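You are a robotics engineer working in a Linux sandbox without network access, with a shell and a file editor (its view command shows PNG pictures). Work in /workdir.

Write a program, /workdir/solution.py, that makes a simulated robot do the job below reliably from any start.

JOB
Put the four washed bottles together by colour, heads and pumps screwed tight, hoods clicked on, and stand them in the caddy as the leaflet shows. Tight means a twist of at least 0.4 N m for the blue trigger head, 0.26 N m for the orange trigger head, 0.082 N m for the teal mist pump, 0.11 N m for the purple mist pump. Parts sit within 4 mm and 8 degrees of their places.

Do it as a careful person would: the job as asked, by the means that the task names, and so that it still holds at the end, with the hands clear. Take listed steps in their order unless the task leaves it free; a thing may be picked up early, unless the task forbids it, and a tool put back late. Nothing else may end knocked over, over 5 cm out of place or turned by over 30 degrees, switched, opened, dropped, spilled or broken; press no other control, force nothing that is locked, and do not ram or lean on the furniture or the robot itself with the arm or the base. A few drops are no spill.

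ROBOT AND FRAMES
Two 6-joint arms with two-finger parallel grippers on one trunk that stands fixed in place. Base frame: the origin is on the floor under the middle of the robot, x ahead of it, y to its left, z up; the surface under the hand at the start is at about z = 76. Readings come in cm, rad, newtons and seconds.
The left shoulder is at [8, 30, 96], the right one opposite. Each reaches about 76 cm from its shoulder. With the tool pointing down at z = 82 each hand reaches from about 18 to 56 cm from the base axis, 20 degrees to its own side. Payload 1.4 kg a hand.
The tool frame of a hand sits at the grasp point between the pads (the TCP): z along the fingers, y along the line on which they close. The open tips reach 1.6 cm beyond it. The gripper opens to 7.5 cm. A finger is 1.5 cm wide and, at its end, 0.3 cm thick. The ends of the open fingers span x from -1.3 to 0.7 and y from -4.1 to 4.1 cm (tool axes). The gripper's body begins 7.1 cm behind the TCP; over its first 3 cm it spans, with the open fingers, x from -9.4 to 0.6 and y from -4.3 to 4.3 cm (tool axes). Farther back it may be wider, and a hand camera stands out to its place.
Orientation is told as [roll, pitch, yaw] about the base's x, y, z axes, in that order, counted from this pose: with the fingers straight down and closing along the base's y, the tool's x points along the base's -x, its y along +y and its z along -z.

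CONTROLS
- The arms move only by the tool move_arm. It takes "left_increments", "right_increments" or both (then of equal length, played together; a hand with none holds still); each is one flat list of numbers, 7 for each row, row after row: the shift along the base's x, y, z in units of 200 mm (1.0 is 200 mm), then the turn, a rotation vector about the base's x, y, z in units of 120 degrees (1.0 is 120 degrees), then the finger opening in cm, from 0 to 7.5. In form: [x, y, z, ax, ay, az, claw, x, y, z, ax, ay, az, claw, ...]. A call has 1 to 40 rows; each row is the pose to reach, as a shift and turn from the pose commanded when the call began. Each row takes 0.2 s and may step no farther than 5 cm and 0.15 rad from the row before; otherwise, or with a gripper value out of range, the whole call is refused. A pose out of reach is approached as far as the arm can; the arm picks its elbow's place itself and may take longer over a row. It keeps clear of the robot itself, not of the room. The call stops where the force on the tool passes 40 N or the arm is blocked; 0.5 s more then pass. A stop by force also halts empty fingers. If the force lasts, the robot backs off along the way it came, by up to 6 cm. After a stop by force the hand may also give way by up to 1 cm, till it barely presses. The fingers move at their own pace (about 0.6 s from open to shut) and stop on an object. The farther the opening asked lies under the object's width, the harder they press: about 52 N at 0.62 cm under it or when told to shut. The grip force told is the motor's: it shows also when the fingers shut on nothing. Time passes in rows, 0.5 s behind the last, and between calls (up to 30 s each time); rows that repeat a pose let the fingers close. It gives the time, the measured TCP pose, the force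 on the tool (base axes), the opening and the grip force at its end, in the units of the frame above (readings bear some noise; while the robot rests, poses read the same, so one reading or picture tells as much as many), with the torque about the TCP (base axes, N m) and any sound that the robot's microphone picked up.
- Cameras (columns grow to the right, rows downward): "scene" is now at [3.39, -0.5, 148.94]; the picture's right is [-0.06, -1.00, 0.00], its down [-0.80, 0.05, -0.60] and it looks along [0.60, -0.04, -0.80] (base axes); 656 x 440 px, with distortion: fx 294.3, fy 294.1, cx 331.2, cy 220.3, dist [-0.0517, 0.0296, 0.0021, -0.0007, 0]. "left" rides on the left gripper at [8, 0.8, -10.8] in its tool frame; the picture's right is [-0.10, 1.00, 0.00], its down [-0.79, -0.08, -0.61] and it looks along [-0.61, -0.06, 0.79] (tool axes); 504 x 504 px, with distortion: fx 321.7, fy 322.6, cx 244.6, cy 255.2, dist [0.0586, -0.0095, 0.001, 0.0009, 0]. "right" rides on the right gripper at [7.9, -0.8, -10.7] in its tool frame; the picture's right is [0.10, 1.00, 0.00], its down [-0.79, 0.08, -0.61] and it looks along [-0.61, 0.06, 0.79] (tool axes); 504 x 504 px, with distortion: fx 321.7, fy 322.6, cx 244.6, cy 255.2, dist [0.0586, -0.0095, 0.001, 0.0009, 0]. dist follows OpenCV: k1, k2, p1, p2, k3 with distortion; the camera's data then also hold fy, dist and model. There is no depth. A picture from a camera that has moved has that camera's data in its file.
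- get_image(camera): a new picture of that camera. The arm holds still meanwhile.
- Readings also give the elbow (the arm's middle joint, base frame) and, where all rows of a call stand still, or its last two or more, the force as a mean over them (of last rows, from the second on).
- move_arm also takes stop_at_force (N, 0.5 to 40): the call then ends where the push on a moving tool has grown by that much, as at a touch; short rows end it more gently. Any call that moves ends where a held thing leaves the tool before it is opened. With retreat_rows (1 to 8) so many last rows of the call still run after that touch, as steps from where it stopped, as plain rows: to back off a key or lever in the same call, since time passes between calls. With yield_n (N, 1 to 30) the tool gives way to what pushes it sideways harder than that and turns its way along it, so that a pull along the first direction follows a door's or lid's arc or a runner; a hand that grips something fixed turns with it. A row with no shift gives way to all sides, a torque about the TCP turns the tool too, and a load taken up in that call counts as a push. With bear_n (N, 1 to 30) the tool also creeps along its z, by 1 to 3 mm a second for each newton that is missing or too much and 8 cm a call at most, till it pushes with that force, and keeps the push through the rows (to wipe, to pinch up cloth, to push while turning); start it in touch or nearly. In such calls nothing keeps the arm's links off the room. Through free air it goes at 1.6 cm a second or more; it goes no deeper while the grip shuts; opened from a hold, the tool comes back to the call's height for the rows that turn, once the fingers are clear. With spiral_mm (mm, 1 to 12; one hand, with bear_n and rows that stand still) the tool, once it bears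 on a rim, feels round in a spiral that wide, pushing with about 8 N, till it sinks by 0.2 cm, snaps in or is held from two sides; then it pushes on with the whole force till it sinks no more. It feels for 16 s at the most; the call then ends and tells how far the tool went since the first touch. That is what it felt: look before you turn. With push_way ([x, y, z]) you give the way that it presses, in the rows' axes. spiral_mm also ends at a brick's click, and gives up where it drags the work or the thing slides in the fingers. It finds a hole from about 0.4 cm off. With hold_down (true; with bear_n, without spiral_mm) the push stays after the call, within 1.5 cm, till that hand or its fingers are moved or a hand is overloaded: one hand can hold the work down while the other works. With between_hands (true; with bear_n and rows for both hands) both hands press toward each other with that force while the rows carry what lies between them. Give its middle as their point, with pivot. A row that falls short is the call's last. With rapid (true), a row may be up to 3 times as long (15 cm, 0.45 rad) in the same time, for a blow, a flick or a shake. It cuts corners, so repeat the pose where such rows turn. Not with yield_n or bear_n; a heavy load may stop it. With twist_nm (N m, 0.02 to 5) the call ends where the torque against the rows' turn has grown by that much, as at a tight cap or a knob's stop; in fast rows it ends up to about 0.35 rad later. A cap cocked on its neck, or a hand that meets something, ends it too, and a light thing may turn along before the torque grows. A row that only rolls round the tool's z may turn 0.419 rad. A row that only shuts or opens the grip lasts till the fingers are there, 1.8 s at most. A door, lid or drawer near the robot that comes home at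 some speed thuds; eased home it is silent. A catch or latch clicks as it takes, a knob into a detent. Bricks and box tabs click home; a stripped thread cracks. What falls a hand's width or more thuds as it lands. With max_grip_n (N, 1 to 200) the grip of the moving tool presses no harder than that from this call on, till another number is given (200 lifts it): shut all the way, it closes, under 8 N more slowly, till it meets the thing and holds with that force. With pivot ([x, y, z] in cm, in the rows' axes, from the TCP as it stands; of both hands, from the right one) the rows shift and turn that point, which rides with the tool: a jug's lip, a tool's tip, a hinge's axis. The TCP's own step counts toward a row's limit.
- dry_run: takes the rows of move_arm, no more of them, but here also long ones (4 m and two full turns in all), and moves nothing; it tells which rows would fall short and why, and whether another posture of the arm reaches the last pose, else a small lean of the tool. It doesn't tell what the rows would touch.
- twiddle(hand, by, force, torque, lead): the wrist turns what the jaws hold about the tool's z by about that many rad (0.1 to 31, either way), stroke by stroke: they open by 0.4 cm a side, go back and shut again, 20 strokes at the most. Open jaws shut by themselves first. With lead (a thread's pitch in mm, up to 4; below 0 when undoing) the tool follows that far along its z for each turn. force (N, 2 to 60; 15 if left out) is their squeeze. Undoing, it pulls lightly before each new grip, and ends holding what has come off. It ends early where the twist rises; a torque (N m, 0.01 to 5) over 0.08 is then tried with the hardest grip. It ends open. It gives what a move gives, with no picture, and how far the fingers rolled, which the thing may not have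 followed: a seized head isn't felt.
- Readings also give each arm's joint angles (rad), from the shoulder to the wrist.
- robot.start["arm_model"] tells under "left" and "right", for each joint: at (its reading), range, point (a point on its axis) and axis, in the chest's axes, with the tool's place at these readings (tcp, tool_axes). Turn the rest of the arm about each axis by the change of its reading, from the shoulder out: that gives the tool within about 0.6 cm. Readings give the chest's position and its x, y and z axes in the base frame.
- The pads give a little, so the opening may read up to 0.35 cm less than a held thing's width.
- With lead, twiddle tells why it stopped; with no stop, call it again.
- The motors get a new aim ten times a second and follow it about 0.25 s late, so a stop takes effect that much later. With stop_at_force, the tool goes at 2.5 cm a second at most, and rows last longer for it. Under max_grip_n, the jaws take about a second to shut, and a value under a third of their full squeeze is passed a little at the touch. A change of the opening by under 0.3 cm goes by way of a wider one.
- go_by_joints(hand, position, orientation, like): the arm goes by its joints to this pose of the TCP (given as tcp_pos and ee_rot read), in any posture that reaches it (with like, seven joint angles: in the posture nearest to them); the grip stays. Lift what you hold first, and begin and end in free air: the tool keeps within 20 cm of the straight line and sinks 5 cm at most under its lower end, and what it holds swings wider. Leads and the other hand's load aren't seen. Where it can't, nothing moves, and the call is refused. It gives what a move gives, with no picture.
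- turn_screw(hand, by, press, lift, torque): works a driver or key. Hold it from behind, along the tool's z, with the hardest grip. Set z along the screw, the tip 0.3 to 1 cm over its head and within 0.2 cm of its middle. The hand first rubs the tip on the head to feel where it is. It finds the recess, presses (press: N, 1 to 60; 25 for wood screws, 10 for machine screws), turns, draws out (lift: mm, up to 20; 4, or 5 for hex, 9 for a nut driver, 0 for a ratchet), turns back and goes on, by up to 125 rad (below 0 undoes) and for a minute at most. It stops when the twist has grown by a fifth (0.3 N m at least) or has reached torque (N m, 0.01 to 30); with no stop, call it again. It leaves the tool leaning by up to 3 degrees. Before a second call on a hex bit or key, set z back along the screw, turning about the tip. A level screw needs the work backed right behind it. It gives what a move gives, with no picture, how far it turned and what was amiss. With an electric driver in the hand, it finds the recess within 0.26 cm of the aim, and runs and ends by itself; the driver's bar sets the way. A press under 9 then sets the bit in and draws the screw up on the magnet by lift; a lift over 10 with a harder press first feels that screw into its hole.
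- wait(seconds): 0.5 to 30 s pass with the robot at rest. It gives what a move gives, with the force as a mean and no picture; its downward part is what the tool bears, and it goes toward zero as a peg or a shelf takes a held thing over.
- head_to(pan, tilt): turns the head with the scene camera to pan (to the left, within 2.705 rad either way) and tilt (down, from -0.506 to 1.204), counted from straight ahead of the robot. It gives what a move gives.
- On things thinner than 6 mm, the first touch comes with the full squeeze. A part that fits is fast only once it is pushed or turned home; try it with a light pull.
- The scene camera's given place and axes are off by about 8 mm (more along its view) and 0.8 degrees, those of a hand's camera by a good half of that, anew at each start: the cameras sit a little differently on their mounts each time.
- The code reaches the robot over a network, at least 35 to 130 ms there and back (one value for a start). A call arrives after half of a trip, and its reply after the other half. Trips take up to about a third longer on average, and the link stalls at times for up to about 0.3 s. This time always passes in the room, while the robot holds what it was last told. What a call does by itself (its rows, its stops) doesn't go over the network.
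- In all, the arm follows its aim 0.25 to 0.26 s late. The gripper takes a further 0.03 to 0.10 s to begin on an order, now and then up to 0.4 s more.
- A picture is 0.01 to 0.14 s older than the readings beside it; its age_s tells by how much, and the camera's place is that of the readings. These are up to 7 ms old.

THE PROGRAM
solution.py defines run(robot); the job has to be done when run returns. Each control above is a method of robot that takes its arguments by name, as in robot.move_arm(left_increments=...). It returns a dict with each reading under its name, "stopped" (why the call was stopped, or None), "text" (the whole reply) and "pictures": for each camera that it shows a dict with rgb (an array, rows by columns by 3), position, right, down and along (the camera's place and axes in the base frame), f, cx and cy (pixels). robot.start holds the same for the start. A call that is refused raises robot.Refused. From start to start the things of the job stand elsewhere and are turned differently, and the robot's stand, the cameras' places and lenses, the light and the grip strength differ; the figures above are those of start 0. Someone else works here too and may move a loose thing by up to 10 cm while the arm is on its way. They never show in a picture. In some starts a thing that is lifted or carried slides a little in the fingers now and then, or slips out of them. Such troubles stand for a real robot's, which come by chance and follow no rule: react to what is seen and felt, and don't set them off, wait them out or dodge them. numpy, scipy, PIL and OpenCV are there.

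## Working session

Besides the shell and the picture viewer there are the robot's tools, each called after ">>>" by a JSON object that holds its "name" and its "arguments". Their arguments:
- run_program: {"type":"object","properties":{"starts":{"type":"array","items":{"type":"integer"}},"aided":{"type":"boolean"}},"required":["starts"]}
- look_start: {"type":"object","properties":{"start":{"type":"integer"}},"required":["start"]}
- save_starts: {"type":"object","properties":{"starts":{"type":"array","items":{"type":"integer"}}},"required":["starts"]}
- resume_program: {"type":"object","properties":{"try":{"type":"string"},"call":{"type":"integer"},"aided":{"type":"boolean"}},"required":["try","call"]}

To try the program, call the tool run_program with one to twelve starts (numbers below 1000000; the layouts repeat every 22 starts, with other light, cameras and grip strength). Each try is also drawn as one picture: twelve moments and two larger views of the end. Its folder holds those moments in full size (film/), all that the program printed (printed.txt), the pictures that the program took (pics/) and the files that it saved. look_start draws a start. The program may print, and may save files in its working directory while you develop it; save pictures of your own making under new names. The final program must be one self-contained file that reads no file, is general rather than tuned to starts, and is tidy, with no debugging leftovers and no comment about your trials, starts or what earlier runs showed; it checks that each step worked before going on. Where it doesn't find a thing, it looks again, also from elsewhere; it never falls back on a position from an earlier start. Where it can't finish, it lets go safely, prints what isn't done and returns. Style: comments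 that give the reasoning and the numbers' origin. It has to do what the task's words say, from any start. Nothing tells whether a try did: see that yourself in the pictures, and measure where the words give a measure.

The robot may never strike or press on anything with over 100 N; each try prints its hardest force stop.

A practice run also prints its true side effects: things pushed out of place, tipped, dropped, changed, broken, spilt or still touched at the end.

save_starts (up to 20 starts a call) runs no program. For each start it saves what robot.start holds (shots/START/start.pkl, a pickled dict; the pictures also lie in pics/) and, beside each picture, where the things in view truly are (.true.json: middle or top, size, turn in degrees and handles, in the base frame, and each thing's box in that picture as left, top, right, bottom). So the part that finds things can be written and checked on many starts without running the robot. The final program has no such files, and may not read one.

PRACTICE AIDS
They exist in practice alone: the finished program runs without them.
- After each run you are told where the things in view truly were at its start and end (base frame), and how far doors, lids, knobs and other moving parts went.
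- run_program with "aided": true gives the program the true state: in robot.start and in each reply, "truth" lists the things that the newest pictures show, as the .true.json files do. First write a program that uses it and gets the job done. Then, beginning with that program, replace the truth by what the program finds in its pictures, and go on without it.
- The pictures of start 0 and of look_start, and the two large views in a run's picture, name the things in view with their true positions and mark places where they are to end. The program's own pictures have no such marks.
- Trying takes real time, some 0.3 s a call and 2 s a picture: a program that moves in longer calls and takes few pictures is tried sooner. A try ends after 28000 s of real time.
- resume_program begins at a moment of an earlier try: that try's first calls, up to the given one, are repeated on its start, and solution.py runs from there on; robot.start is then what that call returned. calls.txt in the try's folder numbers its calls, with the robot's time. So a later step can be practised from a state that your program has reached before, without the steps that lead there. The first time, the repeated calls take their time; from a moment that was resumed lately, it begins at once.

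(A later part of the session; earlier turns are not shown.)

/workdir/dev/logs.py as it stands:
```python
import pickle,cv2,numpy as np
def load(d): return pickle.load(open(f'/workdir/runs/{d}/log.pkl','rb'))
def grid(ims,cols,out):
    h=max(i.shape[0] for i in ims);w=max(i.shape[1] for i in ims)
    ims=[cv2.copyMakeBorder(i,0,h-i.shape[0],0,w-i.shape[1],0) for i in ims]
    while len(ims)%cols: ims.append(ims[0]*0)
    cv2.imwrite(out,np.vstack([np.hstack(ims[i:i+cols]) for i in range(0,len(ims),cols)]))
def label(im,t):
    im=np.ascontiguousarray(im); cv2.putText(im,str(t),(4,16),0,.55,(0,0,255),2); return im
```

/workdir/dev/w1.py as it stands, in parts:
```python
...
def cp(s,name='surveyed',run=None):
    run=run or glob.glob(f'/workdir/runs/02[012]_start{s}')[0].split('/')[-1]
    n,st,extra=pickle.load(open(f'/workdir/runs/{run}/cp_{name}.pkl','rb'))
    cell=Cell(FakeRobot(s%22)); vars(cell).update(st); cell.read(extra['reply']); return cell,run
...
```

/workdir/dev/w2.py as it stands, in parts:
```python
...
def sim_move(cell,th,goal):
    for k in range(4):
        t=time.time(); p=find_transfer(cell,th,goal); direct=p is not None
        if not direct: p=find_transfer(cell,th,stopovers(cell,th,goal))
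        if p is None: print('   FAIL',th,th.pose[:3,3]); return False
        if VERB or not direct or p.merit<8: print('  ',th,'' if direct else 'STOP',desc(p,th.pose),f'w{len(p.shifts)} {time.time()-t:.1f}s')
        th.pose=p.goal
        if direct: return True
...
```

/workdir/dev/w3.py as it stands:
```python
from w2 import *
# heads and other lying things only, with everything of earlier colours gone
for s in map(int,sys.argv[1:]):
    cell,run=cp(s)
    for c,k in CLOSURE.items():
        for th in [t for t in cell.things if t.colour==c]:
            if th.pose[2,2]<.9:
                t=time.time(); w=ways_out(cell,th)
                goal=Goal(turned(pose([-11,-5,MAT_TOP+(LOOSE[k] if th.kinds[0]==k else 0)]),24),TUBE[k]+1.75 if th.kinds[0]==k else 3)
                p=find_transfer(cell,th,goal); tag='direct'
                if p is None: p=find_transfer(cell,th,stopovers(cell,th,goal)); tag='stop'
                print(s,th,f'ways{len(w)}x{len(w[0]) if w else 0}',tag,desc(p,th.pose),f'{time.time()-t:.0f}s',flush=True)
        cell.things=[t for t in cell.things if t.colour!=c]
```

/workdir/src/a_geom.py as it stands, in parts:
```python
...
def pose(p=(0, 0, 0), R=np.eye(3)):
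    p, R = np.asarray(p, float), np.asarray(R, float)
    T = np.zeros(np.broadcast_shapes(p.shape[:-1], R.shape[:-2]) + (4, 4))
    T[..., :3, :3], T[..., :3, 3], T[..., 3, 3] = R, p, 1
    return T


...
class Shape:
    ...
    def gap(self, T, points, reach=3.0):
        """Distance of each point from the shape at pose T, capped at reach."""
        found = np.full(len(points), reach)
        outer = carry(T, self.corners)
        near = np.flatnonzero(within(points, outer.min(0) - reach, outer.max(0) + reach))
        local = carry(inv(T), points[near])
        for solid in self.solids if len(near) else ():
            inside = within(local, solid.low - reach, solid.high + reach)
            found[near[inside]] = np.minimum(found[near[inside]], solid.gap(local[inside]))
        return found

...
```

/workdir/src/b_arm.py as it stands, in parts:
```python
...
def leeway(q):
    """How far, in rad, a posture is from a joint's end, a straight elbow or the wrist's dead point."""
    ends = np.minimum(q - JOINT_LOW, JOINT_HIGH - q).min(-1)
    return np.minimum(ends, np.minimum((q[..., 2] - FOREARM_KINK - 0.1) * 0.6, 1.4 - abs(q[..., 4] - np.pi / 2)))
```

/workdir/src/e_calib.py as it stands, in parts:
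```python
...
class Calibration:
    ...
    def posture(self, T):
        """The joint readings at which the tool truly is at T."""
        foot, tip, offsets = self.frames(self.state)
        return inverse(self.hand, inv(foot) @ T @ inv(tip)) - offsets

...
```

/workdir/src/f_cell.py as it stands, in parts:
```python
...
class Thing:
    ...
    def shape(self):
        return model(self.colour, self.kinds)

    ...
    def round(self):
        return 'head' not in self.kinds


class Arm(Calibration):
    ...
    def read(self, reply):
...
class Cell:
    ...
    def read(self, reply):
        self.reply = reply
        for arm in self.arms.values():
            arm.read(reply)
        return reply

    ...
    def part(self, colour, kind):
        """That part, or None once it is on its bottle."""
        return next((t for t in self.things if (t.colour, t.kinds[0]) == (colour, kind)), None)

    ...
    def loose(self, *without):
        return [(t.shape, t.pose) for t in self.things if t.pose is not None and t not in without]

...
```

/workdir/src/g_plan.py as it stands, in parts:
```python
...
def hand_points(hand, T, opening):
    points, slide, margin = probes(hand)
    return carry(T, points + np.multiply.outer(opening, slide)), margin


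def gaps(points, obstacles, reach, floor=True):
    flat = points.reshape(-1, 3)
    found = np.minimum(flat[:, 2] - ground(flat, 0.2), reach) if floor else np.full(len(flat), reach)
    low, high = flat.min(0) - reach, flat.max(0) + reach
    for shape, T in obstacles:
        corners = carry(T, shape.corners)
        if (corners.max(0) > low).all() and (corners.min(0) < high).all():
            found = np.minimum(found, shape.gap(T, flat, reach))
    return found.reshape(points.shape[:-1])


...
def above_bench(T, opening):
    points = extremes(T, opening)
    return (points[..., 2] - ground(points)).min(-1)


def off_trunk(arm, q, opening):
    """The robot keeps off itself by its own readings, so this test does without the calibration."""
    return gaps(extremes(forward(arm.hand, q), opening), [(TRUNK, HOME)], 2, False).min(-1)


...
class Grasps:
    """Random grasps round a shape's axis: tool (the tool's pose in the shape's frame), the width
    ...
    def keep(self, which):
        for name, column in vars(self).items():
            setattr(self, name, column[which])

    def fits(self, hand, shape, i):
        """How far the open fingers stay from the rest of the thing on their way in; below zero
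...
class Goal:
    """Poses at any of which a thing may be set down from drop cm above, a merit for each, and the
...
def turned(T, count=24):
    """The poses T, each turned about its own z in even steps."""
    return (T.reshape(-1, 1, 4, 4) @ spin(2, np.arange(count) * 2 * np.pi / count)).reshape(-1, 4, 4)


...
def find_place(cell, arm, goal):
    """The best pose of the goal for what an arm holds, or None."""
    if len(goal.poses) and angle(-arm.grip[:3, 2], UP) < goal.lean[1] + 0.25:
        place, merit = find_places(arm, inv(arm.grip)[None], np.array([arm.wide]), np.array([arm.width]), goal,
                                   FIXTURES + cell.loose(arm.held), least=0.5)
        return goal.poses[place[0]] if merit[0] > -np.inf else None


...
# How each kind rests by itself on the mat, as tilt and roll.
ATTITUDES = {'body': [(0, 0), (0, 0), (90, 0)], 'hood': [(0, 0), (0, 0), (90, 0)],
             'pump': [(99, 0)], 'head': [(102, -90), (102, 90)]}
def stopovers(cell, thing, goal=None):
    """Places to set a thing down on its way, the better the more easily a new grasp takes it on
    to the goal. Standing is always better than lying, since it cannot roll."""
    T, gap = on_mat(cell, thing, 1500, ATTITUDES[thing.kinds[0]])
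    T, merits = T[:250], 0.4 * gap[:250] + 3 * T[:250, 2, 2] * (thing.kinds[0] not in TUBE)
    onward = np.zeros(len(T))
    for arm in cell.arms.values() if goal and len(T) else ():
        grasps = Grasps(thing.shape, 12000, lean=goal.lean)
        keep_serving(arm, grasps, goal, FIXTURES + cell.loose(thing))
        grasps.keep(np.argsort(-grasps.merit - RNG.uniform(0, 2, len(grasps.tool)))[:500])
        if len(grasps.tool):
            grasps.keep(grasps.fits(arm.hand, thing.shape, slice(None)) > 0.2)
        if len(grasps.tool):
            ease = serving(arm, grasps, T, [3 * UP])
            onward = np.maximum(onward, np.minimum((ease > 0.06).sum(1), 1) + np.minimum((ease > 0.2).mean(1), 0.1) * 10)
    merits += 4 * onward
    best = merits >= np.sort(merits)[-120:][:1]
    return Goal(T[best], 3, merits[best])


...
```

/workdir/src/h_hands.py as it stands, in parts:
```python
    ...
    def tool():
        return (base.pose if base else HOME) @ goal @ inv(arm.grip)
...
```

View /workdir/v/a.png

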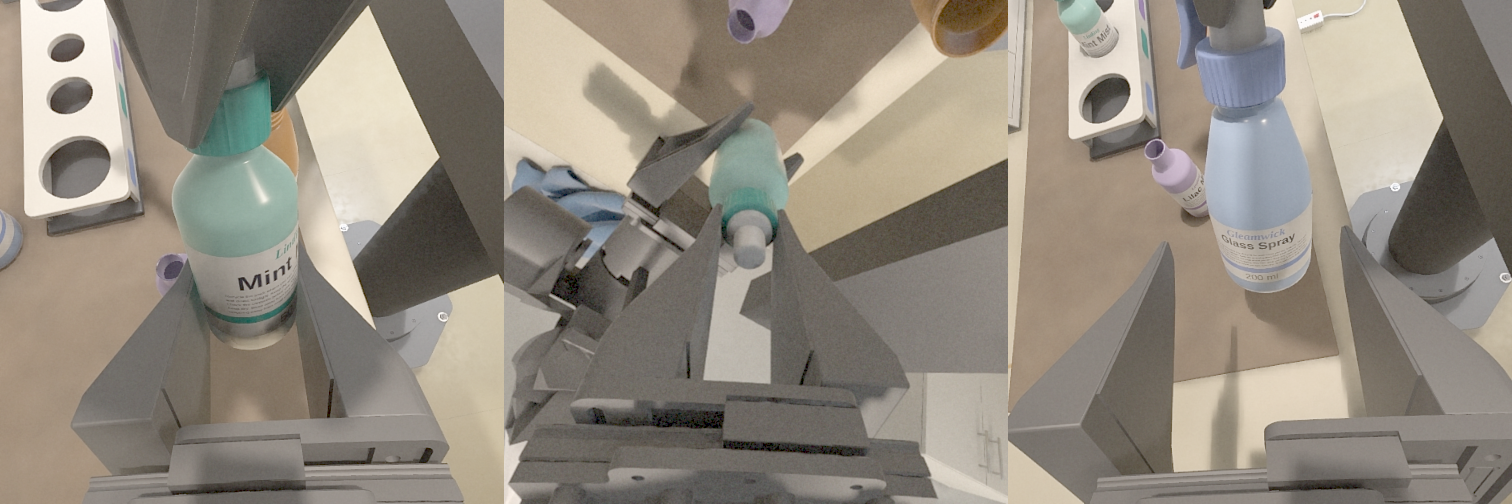

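```bash
cd /workdir/dev; cat > w4.py <<'EOF'
from w2 import *
import lib
_pr=lib.probes
def pr0(hand):
    p,s,m=_pr(hand); return p,s,m*0
lib.probes=pr0
for s in map(int,sys.argv[1:]):
    cell,run=cp(s)
    for c,k in CLOSURE.items():
        for th in [t for t in cell.things if t.colour==c]:
            if th.pose[2,2]<.9:
                out=[]; ob=FIXTURES+cell.loose(th)
                for h in th.shape.handles:
                    best=(-9,'')
                    for arm in cell.arms.values():
                        g=Grasps(th.shape,60000,[h[0]]); g.opening=g.width+.6
                        T=th.pose@g.tool; g.keep((above_bench(T,g.opening)>.1)&(leeway(arm.posture(T))>.05)); g.keep(np.arange(min(2500,len(g.tool))))
                        if not len(g.tool): continue
                        T=th.pose@g.tool
                        gap=np.concatenate([np.minimum(gaps(hand_points(arm.hand,T[i],g.opening[i])[0],ob,2,False).min(1),off_trunk(arm,arm.posture(T[i]),g.opening[i])) for i in np.array_split(np.arange(len(T)),len(T)//200+1)])
                        i=np.argsort(-gap)[:150]; f=g.fits(arm.hand,th.shape,i); i=i[f>.1]
                        if len(i) and gap[i[0]]>best[0]:
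                            A=T[i[0]]; best=gap[i[0]],f"{arm.hand[0]} t{np.degrees(np.arccos(-A[2,2])):.0f} az{np.degrees(np.arctan2(A[1,2],A[0,2])):.0f} z{g.tool[i[0],2,3]:.1f}"
                    if best[0]>-9: out.append(f'{h[0]} {best[0]:.2f} {best[1] if best[0]>0 else ""}')
                print(s,th,' | '.join(out),flush=True)
        cell.things=[t for t in cell.things if t.colour!=c]
EOF
(python w4.py 0 1 2 3 4 5 6 7 8 9 > /tmp/a.txt & python w4.py 10 11 12 13 14 16 17 18 19 20 21 > /tmp/b.txt; wait); cat /tmp/a.txt /tmp/b.txt | cut -c1-190
```

```text
0 orange head collar 0.00  | tube 0.00 
1 blue head collar 0.00  | tube 0.00 
2 teal body body 0.00  | neck -6.00 
2 blue head collar 2.00 r t8 az-48 z0.6 | tube 0.00 
2 orange head collar 0.00  | tube 2.00 r t70 az34 z-8.4
3 orange head collar 0.00  | tube 0.00 
4 teal hood hood 2.00 l t13 az-125 z0.5
4 orange head collar 0.00  | tube 2.00 r t42 az2 z-4.8
5 blue head collar 0.00  | tube 0.00 
5 orange body body 2.00 l t56 az-35 z0.7
6 blue head collar 0.00  | tube 0.00 
6 orange head collar 0.00  | tube 2.00 r t19 az38 z-8.4
7 blue head collar 0.00  | tube 0.00 
7 orange head collar 2.00 r t22 az43 z-0.1 | tube 0.00 
8 blue head collar 0.00  | tube 0.00 
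8 orange head collar 2.00 r t34 az-37 z1.0 | tube 2.00 r t40 az18 z-1.3
9 purple hood hood 2.00 r t18 az129 z1.1
9 blue body body 2.00 l t57 az8 z5.7
9 orange head collar 1.00 r t27 az1 z-0.4 | tube 2.00 r t62 az61 z-8.3
10 blue head collar 1.00 r t15 az-25 z1.2 | tube 0.00 
10 orange head collar 0.00  | shroud 0.00  | tube 0.00 
11 orange head collar 2.00 r t35 az31 z0.4 | tube 2.00 r t57 az39 z-1.9
12 purple body body 0.00 
12 blue head collar 0.00  | tube 0.00 
12 orange body body 2.00 l t25 az-39 z2.1 | neck 0.00 
12 orange head collar 2.00 r t54 az70 z1.2 | tube 1.00 r t66 az61 z-5.0
13 orange head collar 2.00 r t33 az44 z1.1 | tube 2.00 r t25 az-68 z-4.5
14 purple body body 2.00 l t32 az2 z2.5
14 blue head collar 1.00 r t44 az17 z2.0 | shroud 2.00 r t81 az17 z4.6 | tube 0.00 
14 orange head collar 2.00 r t37 az39 z1.2 | tube 2.00 r t70 az42 z-5.6
16 orange head collar 0.00  | shroud 0.00  | tube 0.00 
17 blue head collar 0.00  | tube 0.00 
18 blue body body 2.00 l t44 az63 z1.2 | neck 2.00 l t42 az110 z11.5
18 blue head collar 0.00  | tube 2.00 l t44 az-16 z-8.5
18 orange head collar 2.00 r t31 az21 z0.4 | tube 2.00 r t59 az66 z-1.9
19 orange head collar 0.00  | tube 2.00 r t63 az40 z-8.8
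20 orange head collar 2.00 r t14 az166 z1.3 | tube 2.00 l t96 az-75 z-7.2
21 orange head collar 1.00 r t58 az42 z1.5 | tube 0.00 
```

```bash
cd /workdir; sed -i 's/found = np.full(len(points), reach)$/found = np.full(len(points), float(reach))/' src/a_geom.py; sed -i 's/else np.full(len(flat), reach)$/else np.full(len(flat), float(reach))/' src/g_plan.py; grep -n "np.full" src/*.py | grep -v "inf\|\.0)" ; cd dev; (python w4.py 0 1 2 3 4 5 6 7 8 9 > /tmp/a.txt & python w4.py 10 11 12 13 14 16 17 18 19 20 21 > /tmp/b.txt; wait); cat /tmp/a.txt /tmp/b.txt | cut -c1-190
```

```text
src/a_geom.py:122:    return np.c_[centre[0] + radius * np.cos(a), centre[1] + radius * np.sin(a), np.full(sides, z)]
src/a_geom.py:213:        found = np.full(len(points), float(reach))
src/f_cell.py:136:                         np.full(count, arm.claw)]
src/g_plan.py:15:    sides = np.concatenate([np.full(len(p), side) for p, side in groups])
src/g_plan.py:26:    found = np.minimum(flat[:, 2] - ground(flat, 0.2), reach) if floor else np.full(len(flat), float(reach))
src/g_sight.py:175:                    np.full(n, 1 if height is None else height)]
0 orange head collar -0.10  | tube 0.04 r t73 az-1 z-3.9
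1 blue head collar -0.06  | tube 0.11 r t19 az4 z-4.9
2 teal body body -0.44  | neck -6.26 
2 blue head collar 2.00 r t6 az-35 z0.9 | tube 0.12 r t77 az41 z-5.4
2 orange head collar -0.06  | tube 2.00 r t70 az34 z-8.4
3 orange head collar -0.03  | tube 0.15 r t77 az1 z-2.2
4 teal hood hood 2.00 l t13 az-125 z0.5
4 orange head collar -0.40  | tube 2.00 r t42 az2 z-4.8
5 blue head collar -0.03  | tube 0.30 r t81 az30 z-5.8
5 orange body body 2.00 l t56 az-35 z0.7
6 blue head collar -0.13  | tube 0.02 r t13 az-14 z-8.5
6 orange head collar 0.61 r t40 az17 z0.2 | tube 2.00 r t72 az11 z-8.4
7 blue head collar -0.00  | tube 0.29 r t23 az-28 z-5.2
7 orange head collar 2.00 r t16 az70 z-0.0 | tube 0.44 r t55 az23 z-7.9
8 blue head collar -0.04  | tube -0.04 
8 orange head collar 2.00 r t34 az-37 z1.0 | tube 2.00 r t40 az18 z-1.3
9 purple hood hood 2.00 r t18 az129 z1.1
9 blue body body 2.00 l t57 az8 z5.7
9 orange head collar 1.53 r t33 az0 z-0.5 | tube 2.00 r t47 az44 z-5.4
10 blue head collar 1.11 r t15 az-25 z1.2 | tube 0.35 r t77 az49 z-3.6
10 orange head collar -0.13  | shroud -0.29  | tube -0.14 
11 orange head collar 2.00 r t35 az31 z0.4 | tube 2.00 r t57 az39 z-1.9
12 purple body body -0.14 
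12 blue head collar 0.08 r t6 az-20 z0.7 | tube 0.01 r t42 az-7 z-1.9
12 orange body body 2.00 l t25 az-39 z2.1 | neck 0.23 l t17 az11 z11.3
12 orange head collar 2.00 r t41 az-0 z2.0 | tube 1.72 r t82 az37 z-8.1
13 orange head collar 2.00 r t48 az31 z0.1 | tube 2.00 r t59 az12 z-2.9
14 purple body body 2.00 l t32 az2 z2.5
14 blue head collar 1.48 r t45 az16 z1.7 | shroud 2.00 r t73 az17 z4.7 | tube -0.12 
14 orange head collar 2.00 r t31 az7 z1.6 | tube 2.00 r t70 az11 z-6.7
16 orange head collar -0.03  | shroud -0.36  | tube 0.02 r t2 az152 z-3.9
17 blue head collar -0.04  | tube 0.02 r t17 az-73 z-8.2
18 blue body body 2.00 l t44 az63 z1.2 | neck 2.00 l t49 az50 z11.3
18 blue head collar -0.01  | tube 2.00 l t47 az-35 z-8.5
18 orange head collar 2.00 r t31 az21 z0.4 | tube 2.00 r t35 az81 z-5.4
19 orange head collar 0.01 r t39 az20 z-0.0 | tube 2.00 r t50 az55 z-8.3
20 orange head collar 2.00 r t14 az166 z1.3 | tube 2.00 l t96 az-75 z-7.2
21 orange head collar 1.02 r t58 az42 z1.5 | tube 0.16 r t58 az36 z-2.6
```

```bash
cd /workdir
cd dev; (python w3.py 2 4 5 7 8 9 10 11 > /tmp/a.txt & python w3.py 12 13 14 18 19 20 21 > /tmp/b.txt; wait); cat /tmp/a.txt /tmp/b.txt | cut -c1-170
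```

```text
2 teal body ways0x0 stop None 3s
2 blue head ways0x0 stop None 2s
2 orange head ways0x0 stop None 3s
4 teal hood ways1x1 stop None 1s
4 orange head ways1x1 direct right tube m9.1 op+1.4 z-3.2 | tilt61 az25 p[ 22.2 -45.1  79.2] lw0.30 -> tilt57 az-32 p[-11.   -5.   84.3] lw0.36 0s
5 blue head ways0x0 stop None 2s
5 orange body ways1x1 stop None 2s
7 blue head ways0x0 stop None 3s
7 orange head ways5x3 stop right collar m15.4 op+0.6 z0.6 | tilt31 az55 p[  2.6 -38.7  78.9] lw0.37 -> tilt26 az31 p[-7.3 21.5 79. ] lw0.42 4s
8 blue head ways0x0 stop None 2s
8 orange head ways1x1 direct right collar m10.0 op+0.6 z0.8 | tilt41 az-46 p[ -5.9 -39.7  78.2] lw0.96 -> tilt54 az-42 p[-11.2  -4.8  88.3] lw0.46 1s
9 purple hood ways1x1 stop None 1s
9 blue body ways1x1 stop None 2s
9 orange head ways1x1 stop right tube m10.8 op+1.4 z-7.7 | tilt39 az2 p[ -2.1 -34.1  79.1] lw0.94 -> tilt38 az132 p[-9.6  9.7 80. ] lw0.54 2s
10 blue head ways0x0 stop None 3s
10 orange head ways1x3 stop None 2s
11 orange head ways3x3 direct right collar m10.4 op+0.9 z0.4 | tilt43 az26 p[ -1.9 -35.8  79.1] lw0.91 -> tilt63 az-30 p[-11.4  -4.8  87.9] lw0.30 1s
12 purple body ways1x1 stop None 2s
12 blue head ways0x0 stop None 2s
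12 orange body ways1x1 stop None 2s
12 orange head ways1x1 direct right collar m10.5 op+0.9 z0.3 | tilt44 az10 p[  2.  -37.5  78.8] lw0.94 -> tilt62 az-31 p[-11.   -5.   87.8] lw0.30 1s
13 orange head ways1x1 direct right collar m9.9 op+0.6 z0.4 | tilt50 az-63 p[  5.6 -51.9  78.7] lw0.82 -> tilt57 az-33 p[-11.3  -4.8  87.9] lw0.41 1s
14 purple body ways1x1 stop None 2s
14 blue head ways0x0 stop None 2s
14 orange head ways4x3 direct right tube m6.9 op+0.9 z-1.8 | tilt59 az-1 p[  0.5 -36.3  79.2] lw0.74 -> tilt76 az-34 p[-11.6  -4.6  85.7] lw0.06 1s
18 blue body ways1x1 stop None 2s
18 blue head ways0x0 stop None 3s
18 orange head ways7x3 direct right collar m10.3 op+1.4 z0.2 | tilt40 az-3 p[ -1.8 -36.4  79.1] lw0.70 -> tilt66 az-30 p[-11.4  -4.8  87.7] lw0.28 1s
19 orange head ways0x0 stop None 2s
20 orange head ways1x1 stop right collar m15.7 op+1.4 z-0.2 | tilt36 az84 p[-15.8 -41.2  81.5] lw0.44 -> tilt43 az85 p[-9.3 17.2 78.8] lw0.36 3s
21 orange head ways5x3 stop None 4s
```

```bash
cd /workdir; python - <<'EOF'
p='src/g_plan.py'; s=open(p).read()
s=s.replace('''    merits += 4 * onward
    best = merits >= np.sort(merits)[-120:][:1]
    return Goal(T[best], 3, merits[best])
''','''    return Goal(T, 3, merits + 4 * onward)
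''')
s=s.replace("'body': [(0, 0), (0, 0), (90, 0)], 'hood': [(0, 0), (0, 0), (90, 0)]","'body': [(0, 0), (90, 0)], 'hood': [(0, 0), (90, 0)]")
open(p,'w').write(s)
EOF
cd dev; cat > w5.py <<'EOF'
from w2 import *
import w2
w2.VERB=True
for a in sys.argv[1:]:
    s,c,k=a.split(','); cell,run=cp(int(s))
    for c2 in CLOSURE:
        if c2==c: break
        cell.things=[t for t in cell.things if t.colour!=c2]
    th=cell.part(c,k); print(a,th.pose[:3,2:].T.round(1).tolist())
    sim_move(cell,th,Goal(turned(pose([-11,-5,MAT_TOP+(HOOD_SEAT if k=='hood' else 0)])),3,lean=(0,0) if k=='hood' else (-np.pi,np.pi)))
EOF
(python w5.py 4,teal,hood 5,orange,body 9,purple,hood 9,blue,body > /tmp/a.txt & python w5.py 12,orange,body 14,purple,body 18,blue,body > /tmp/b.txt; wait); cat /tmp/a.txt /tmp/b.txt | cut -c1-170
```

```text
4,teal,hood [[1.0, -0.1, 0.0], [-20.4, -12.3, 77.2]]
   FAIL teal hood [-20.41 -12.3   77.2 ]
5,orange,body [[0.9, -0.3, -0.2], [18.6, 23.5, 79.7]]
   FAIL orange body [18.63 23.45 79.71]
9,purple,hood [[1.0, -0.1, 0.1], [-20.4, -25.9, 77.1]]
   FAIL purple hood [-20.41 -25.91  77.14]
9,blue,body [[1.0, 0.1, 0.0], [17.6, 16.6, 78.9]]
   blue body STOP right body m16.6 op+1.4 z4.5 | tilt51 az20 p[22.1 17.1 79.3] lw0.23 -> tilt52 az78 p[-11.2  20.6  79.6] lw0.77 w1 2.3s
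   blue body  left body m10.4 op+1.4 z6.3 | tilt53 az-90 p[-11.2  22.5  79.6] lw0.59 -> tilt37 az-128 p[-10.9  -4.8  82.9] lw0.25 w1 0.6s
12,orange,body [[0.0, 1.0, -0.2], [0.7, 41.5, 79.8]]
   FAIL orange body [ 0.72 41.54 79.82]
14,purple,body [[1.0, -0.1, -0.0], [14.1, 27.0, 78.0]]
   FAIL purple body [14.07 26.98 78.  ]
18,blue,body [[0.2, 1.0, 0.0], [-6.4, 43.2, 79.0]]
   FAIL blue body [-6.41 43.18 78.99]
```

```bash
cd /workdir; ls; wc src/*.py; ls dev
```

```text
dev
pics
runs
shots
solution.py
src
start0
v
  251  1347 10206 src/a_geom.py
   58   454  3009 src/b_arm.py
  140  1092  8343 src/c_models.py
  210  1441 11253 src/d_view.py
   62   406  3103 src/e_calib.py
  242  1355 11435 src/f_cell.py
  424  2862 22083 src/g_plan.py
  300  2243 17254 src/g_sight.py
  117   575  4612 src/h_hands.py
   44   337  2665 src/i_screw.py
 1848 12112 93963 total
__pycache__
ba.py
brief.py
col.pkl
drv.py
err.pkl
err.py
err2.py
err3.py
err_a.pkl
ex.py
fing.py
fing2.py
kin.py
kit.py
kit2.py
kit3.py
leaf.py
lg.sh
lib.py
logs.py
mont.py
parts.py
reg0.pkl
reg1.pkl
regall.py
sv.py
t1.py
t2.py
t3.py
t4.py
t5.py
t6.py
t7.py
t8.py
t9.py
top.py
u1.py
u2.py
u3.py
u4.py
u5.py
u6.sh
w1.py
w2.py
w3.py
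w4.py
w5.py
```

```bash
cd /workdir; cat src/a_geom.py src/b_arm.py
```

```text
import itertools
from functools import cached_property, lru_cache

import cv2
import numpy as np
from scipy.spatial import ConvexHull
from scipy.spatial.transform import Rotation

cv2.setNumThreads(1)
RNG = np.random.default_rng(0)
DEG = np.pi / 180
UP = np.array([0.0, 0.0, 1.0])
norm = np.linalg.norm


class Failed(Exception):
    """A step did not work; the caller looks again and tries anew."""


# ---------------------------------------------------------------------------------------------
# Poses are 4 x 4 matrices in cm. Most helpers also take stacks of them.
# ---------------------------------------------------------------------------------------------

def unit(v):
    v = np.asarray(v, float)
    return v / np.maximum(norm(v, axis=-1, keepdims=True), 1e-9)


def rot(vector):
    vector = np.asarray(vector, float)
    return Rotation.from_rotvec(vector.reshape(-1, 3)).as_matrix().reshape(vector.shape + (3,))


def rotvec(R):
    return Rotation.from_matrix(R.reshape(-1, 3, 3)).as_rotvec().reshape(R.shape[:-1])


def pose(p=(0, 0, 0), R=np.eye(3)):
    p, R = np.asarray(p, float), np.asarray(R, float)
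    T = np.zeros(np.broadcast_shapes(p.shape[:-1], R.shape[:-2]) + (4, 4))
    T[..., :3, :3], T[..., :3, 3], T[..., 3, 3] = R, p, 1
    return T


def spin(axis, angle):
    """The pose that turns by angle about coordinate axis 0, 1 or 2."""
    angle = np.asarray(angle, float)
    T = np.zeros(angle.shape + (4, 4))
    i, j = (axis + 1) % 3, (axis + 2) % 3
    T[..., axis, axis] = T[..., 3, 3] = 1
    T[..., i, i] = T[..., j, j] = np.cos(angle)
    T[..., j, i], T[..., i, j] = np.sin(angle), -np.sin(angle)
    return T


def inv(T):
    R = np.swapaxes(T[..., :3, :3], -1, -2)
    return pose(-(R @ T[..., :3, 3:])[..., 0], R)


def carry(T, points):
    """Points of a body at pose T, in the frame that T is given in."""
    return points @ np.swapaxes(T[..., :3, :3], -1, -2) + T[..., None, :3, 3]


def at(T, point):
    return T[..., :3, :3] @ np.asarray(point, float) + T[..., :3, 3]


def shifted(T, by):
    return pose(by) @ T


def nudged(T, step, pivot):
    """T after a shift step[:3] and a turn step[3:] about pivot, both in the outer frame's axes."""
    R = rot(step[..., 3:])
    return pose(pivot + step[..., :3] - (R @ pivot[..., None])[..., 0], R) @ T


def step_between(A, B, pivot):
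    """The step with which nudged() takes A to B."""
    D = B @ inv(A)
    return np.concatenate([at(D, pivot) - pivot, rotvec(D[..., :3, :3])], -1)


def blend(A, B, parts):
    """Poses on the straight way from A to B."""
    pivot = A[:3, 3]
    return nudged(A, np.outer(parts, step_between(A, B, pivot)), pivot)


def swing(a, b):
    """The shortest rotation that takes direction a to b."""
    axis = np.cross(a, b)
    return rot(unit(axis) * np.arctan2(norm(axis, axis=-1), np.sum(a * b, -1))[..., None])


def angle(a, b):
    return np.arccos(np.clip(np.sum(unit(a) * unit(b), -1), -1, 1))


def wrap(a):
    return (a + np.pi) % (2 * np.pi) - np.pi


def spread(shift, turn):
    """Covariance of a step from its standard deviations in cm and degrees."""
    return np.diag(np.r_[np.ones(3) * shift, np.ones(3) * turn * DEG] ** 2)


# ---------------------------------------------------------------------------------------------
# Shapes are unions of convex solids. The same model serves for collision tests, for what hides
# what, and for the outlines that are matched with the pictures.
# ---------------------------------------------------------------------------------------------

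def box(xs, ys, zs):
    return np.array(list(itertools.product(xs, ys, zs)), float)


def ring(radius, z, centre=(0, 0), sides=20):
    a = np.arange(sides) * 2 * np.pi / sides
    return np.c_[centre[0] + radius * np.cos(a), centre[1] + radius * np.sin(a), np.full(sides, z)]


def lathe(profile, centre=(0, 0), sides=20):
    return np.vstack([ring(r, z, centre, sides) for r, z in profile])


def slab(outline, half_width):
    """An (x, z) outline drawn out to both sides along y."""
    return np.array([(x, y, z) for x, z in outline for y in (-half_width, half_width)], float)


def plate(xs, ys, zs, corner):
    """A box with rounded upright corners."""
    centres = itertools.product((xs[0] + corner, xs[1] - corner), (ys[0] + corner, ys[1] - corner))
    return np.vstack([ring(corner, z, c, 12) for c in centres for z in zs])


class Solid:
    def __init__(self, points, paint=''):
        hull = ConvexHull(points)
        self.paint, self.corners = paint, points[hull.vertices]
        self.low, self.high = points.min(0), points.max(0)
        self.planes = np.unique(hull.equations.round(4) + 0.0, axis=0)
        self.triangles, normals = points[hull.simplices], hull.equations[:, :3]
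        self.edges = []  # both ends, then the normals of both faces
        for face, others in enumerate(hull.neighbors):
            for k, other in enumerate(others):
                if face < other and normals[face] @ normals[other] < 0.9999:
                    ends = np.delete(self.triangles[face], k, 0)
                    self.edges.append([*ends, normals[face], normals[other]])

    def gap(self, points):
        """Distance to the solid, below zero inside. Off a corner it errs on the near side."""
        outside = norm(np.maximum(np.maximum(self.low - points, points - self.high), 0), axis=1)
        faces = (points @ self.planes[:, :3].T + self.planes[:, 3]).max(1)
        return np.where(faces > 0, np.maximum(faces, outside), faces)

    def entry(self, eye, rays, grow):
        """The multiple of each ray at which it enters the solid, or infinity."""
        found = np.full(len(rays), np.inf)
        middle = (self.low + self.high) / 2 - eye
        radius = norm(self.high - self.low) / 2 + abs(grow)
        near = np.flatnonzero(middle @ middle - (unit(rays) @ middle) ** 2 < radius ** 2)
        slope = rays[near] @ self.planes[:, :3].T
        slope[slope == 0] = 1e-9
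        t = (grow - self.planes[:, :3] @ eye - self.planes[:, 3]) / slope
        enter = np.where(slope < 0, t, -np.inf).max(1)
        leave = np.where(slope > 0, t, np.inf).min(1)
        found[near] = np.where((enter < leave) & (enter > 0), enter, np.inf)
        return found

    def skin(self, spacing):
        """Points about evenly spread over the surface, corners first."""
        dense = [self.corners]
        for a, b, c in self.triangles:
            n = int(2 * max(norm(b - a), norm(c - a), norm(c - b)) / spacing) + 2
            u, v = np.mgrid[0:1:n * 1j, 0:1:n * 1j].reshape(2, -1, 1)
            dense.append((a + u * (b - a) + v * (c - a))[(u + v)[:, 0] < 1.001])
        dense = np.vstack(dense)
        return dense[np.sort(np.unique(np.round(dense / spacing), axis=0, return_index=True)[1])]


class Shape:
    def __init__(self, solids, marks=()):
        """marks are closed lines on an upward face, such as a hole's rim."""
        self.solids = solids
        edges, paints = [], []
        for solid in filter(lambda s: s.paint, solids):
            # Where two solids of one paint butt, nothing shows.
            a, b, n1, n2 = np.array(solid.edges).transpose(1, 0, 2)
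            shown = np.ones(len(a), bool)
            for other in solids:
                if other is not solid and other.paint == solid.paint:
                    for way in (1, -1):
                        shown &= other.gap((a + b) / 2 + 0.03 * way * unit(n1 - n2)) > -0.005
            edges += list(itertools.compress(solid.edges, shown))
            paints += [solid.paint] * shown.sum()
        for line in marks:
            edges += [[a, b, UP, UP] for a, b in zip(line, np.roll(line, 1, 0))]
            paints += ['mark'] * len(line)
        self.edges, self.paints = np.array(edges).reshape(-1, 4, 3), np.array(paints)
        bend = np.sum(self.edges[:, 2] * self.edges[:, 3], 1)
        self.sharp = (bend < np.cos(55 * DEG)) | (self.paints == 'mark')
        self.corners = np.vstack([s.corners for s in solids])
        self.low, self.high = self.corners.min(0), self.corners.max(0)
        bulk = np.vstack([s.corners for s in solids if s.paint != 'tube'])
        self.centre = (bulk.min(0) + bulk.max(0)) / 2 * UP

    def gap(self, T, points, reach=3.0):
        """Distance of each point from the shape at pose T, capped at reach."""
        found = np.full(len(points), float(reach))
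        outer = carry(T, self.corners)
        near = np.flatnonzero(within(points, outer.min(0) - reach, outer.max(0) + reach))
        local = carry(inv(T), points[near])
        for solid in self.solids if len(near) else ():
            inside = within(local, solid.low - reach, solid.high + reach)
            found[near[inside]] = np.minimum(found[near[inside]], solid.gap(local[inside]))
        return found

    def entry(self, T, eye, rays, grow=0.0):
        eye, rays = at(inv(T), eye), rays @ T[:3, :3]
        return np.min([s.entry(eye, rays, grow) for s in self.solids], 0)

    def outline(self, eye, step):
        """Points on the silhouette and the creases that face eye, step rad apart as it sees them,
        with their edge's direction, the way out of the solid and the paint inside the edge."""
        a, b, n1, n2 = self.edges.transpose(1, 0, 2)
        faces1, faces2 = np.sum(n1 * (eye - a), 1) > 0, np.sum(n2 * (eye - a), 1) > 0
        rim = faces1 != faces2
        span = np.where(rim | (self.sharp & faces1), angle(a - eye, b - eye), 0)
        ends = np.cumsum(span)
        stops = np.arange(step / 2, ends[-1], step)
        i = np.searchsorted(ends, stops)
        part = 1 - (ends[i] - stops) / span[i]
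        far_a, far_b = norm(a[i] - eye, axis=1), norm(b[i] - eye, axis=1)
        part = (part * far_a / (part * far_a + (1 - part) * far_b))[:, None]
        return (a[i] + part * (b[i] - a[i]), unit(b[i] - a[i]), n1[i] + n2[i],
                np.where(rim[i], self.paints[i], 'crease'))

    @lru_cache(None)
    def skin(self, spacing):
        return np.vstack([s.skin(spacing) for s in self.solids])


def within(points, low, high):
    inside = (points[:, 2] > low[2]) & (points[:, 2] < high[2])
    for k in (0, 1):
        inside &= (points[:, k] > low[k]) & (points[:, k] < high[k])
    return inside


# ---------------------------------------------------------------------------------------------
# Arm kinematics. Lengths and joint ranges are those of robot.start["arm_model"]; the joint that
# cannot move is left out. A yaw joint carries three parallel pitch joints, then a side bend and
# a roll whose axes meet in the wrist point, so the inverse has a closed form.
# ---------------------------------------------------------------------------------------------

SIDE = {'left': 1, 'right': -1}
OTHER = {'left': 'right', 'right': 'left'}
JOINT_LOW = np.array([-2.583, -1.536, 0.035, -1.536, 0.035, -2.059])
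JOINT_HIGH = np.array([3.019, 2.059, 3.054, 1.536, 3.107, 2.059])
UPPER_ARM, FOREARM, FOREARM_KINK, WRIST_LINK = 26.4, 25.22, 0.2402, 7.39
WRIST = np.array([-4.37, 0, -16.66])  # the wrist point in the tool frame
TOOL_DOWN = np.diag([-1.0, 1, -1, 1])


def chain(hand, q):
    """Shoulder, elbow, last pitch joint and wrist point, and the tool's pose."""
    q, s = np.moveaxis(np.asarray(q, float), -1, 0), SIDE[hand]
    azimuth, pitch = -s * q[0], q[1] + q[2] + q[3]

    def link(length, a):
        return length * np.stack([np.sin(a) * np.cos(azimuth), np.sin(a) * np.sin(azimuth), np.cos(a)], -1)
    links = [link(2, np.pi / 2 + 0 * pitch) + [6, 30 * s, 96], link(UPPER_ARM, q[1]),
             link(FOREARM, q[1] + q[2] - FOREARM_KINK), link(WRIST_LINK, pitch)]
    joints = np.cumsum(np.stack(links, -2), -2)
    T = spin(2, azimuth) @ spin(1, pitch - np.pi) @ spin(0, s * (q[4] - np.pi / 2)) @ spin(2, s * q[5]) @ TOOL_DOWN
    T[..., :3, 3] = joints[..., 3, :] - T[..., :3, :3] @ WRIST
    return joints, T


def forward(hand, q):
    return chain(hand, q)[1]


def inverse(hand, T):
    """Joint angles for a tool pose. Out of reach, the elbow comes out beyond its range."""
    s = SIDE[hand]
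    x, y, h = np.moveaxis(at(T, WRIST) - [6, 30 * s, 96], -1, 0)
    azimuth = np.arctan2(y, x)
    local = spin(2, -azimuth) @ T
    pitch = np.arctan2(local[..., 0, 2], local[..., 2, 2]) % (2 * np.pi)
    bend = np.arcsin(np.clip(local[..., 1, 2], -1, 1))
    rest = spin(0, -bend) @ spin(1, np.pi - pitch) @ local @ TOOL_DOWN
    r, h = np.hypot(x, y) - 2 - WRIST_LINK * np.sin(pitch), h - WRIST_LINK * np.cos(pitch)
    fold = (r * r + h * h - UPPER_ARM ** 2 - FOREARM ** 2) / (2 * UPPER_ARM * FOREARM)
    elbow = np.arccos(np.clip(fold, -1, 1))
    shoulder = np.arctan2(r, h) - np.arctan2(FOREARM * np.sin(elbow), UPPER_ARM + FOREARM * np.cos(elbow))
    elbow = np.where(fold < 1, elbow + FOREARM_KINK, -fold)
    return np.stack([-s * azimuth, shoulder, elbow, pitch - shoulder - elbow, np.pi / 2 + s * bend,
                     s * np.arctan2(rest[..., 1, 0], rest[..., 0, 0])], -1)


def leeway(q):
    """How far, in rad, a posture is from a joint's end, a straight elbow or the wrist's dead point."""
    ends = np.minimum(q - JOINT_LOW, JOINT_HIGH - q).min(-1)
    return np.minimum(ends, np.minimum((q[..., 2] - FOREARM_KINK - 0.1) * 0.6, 1.4 - abs(q[..., 4] - np.pi / 2)))
```

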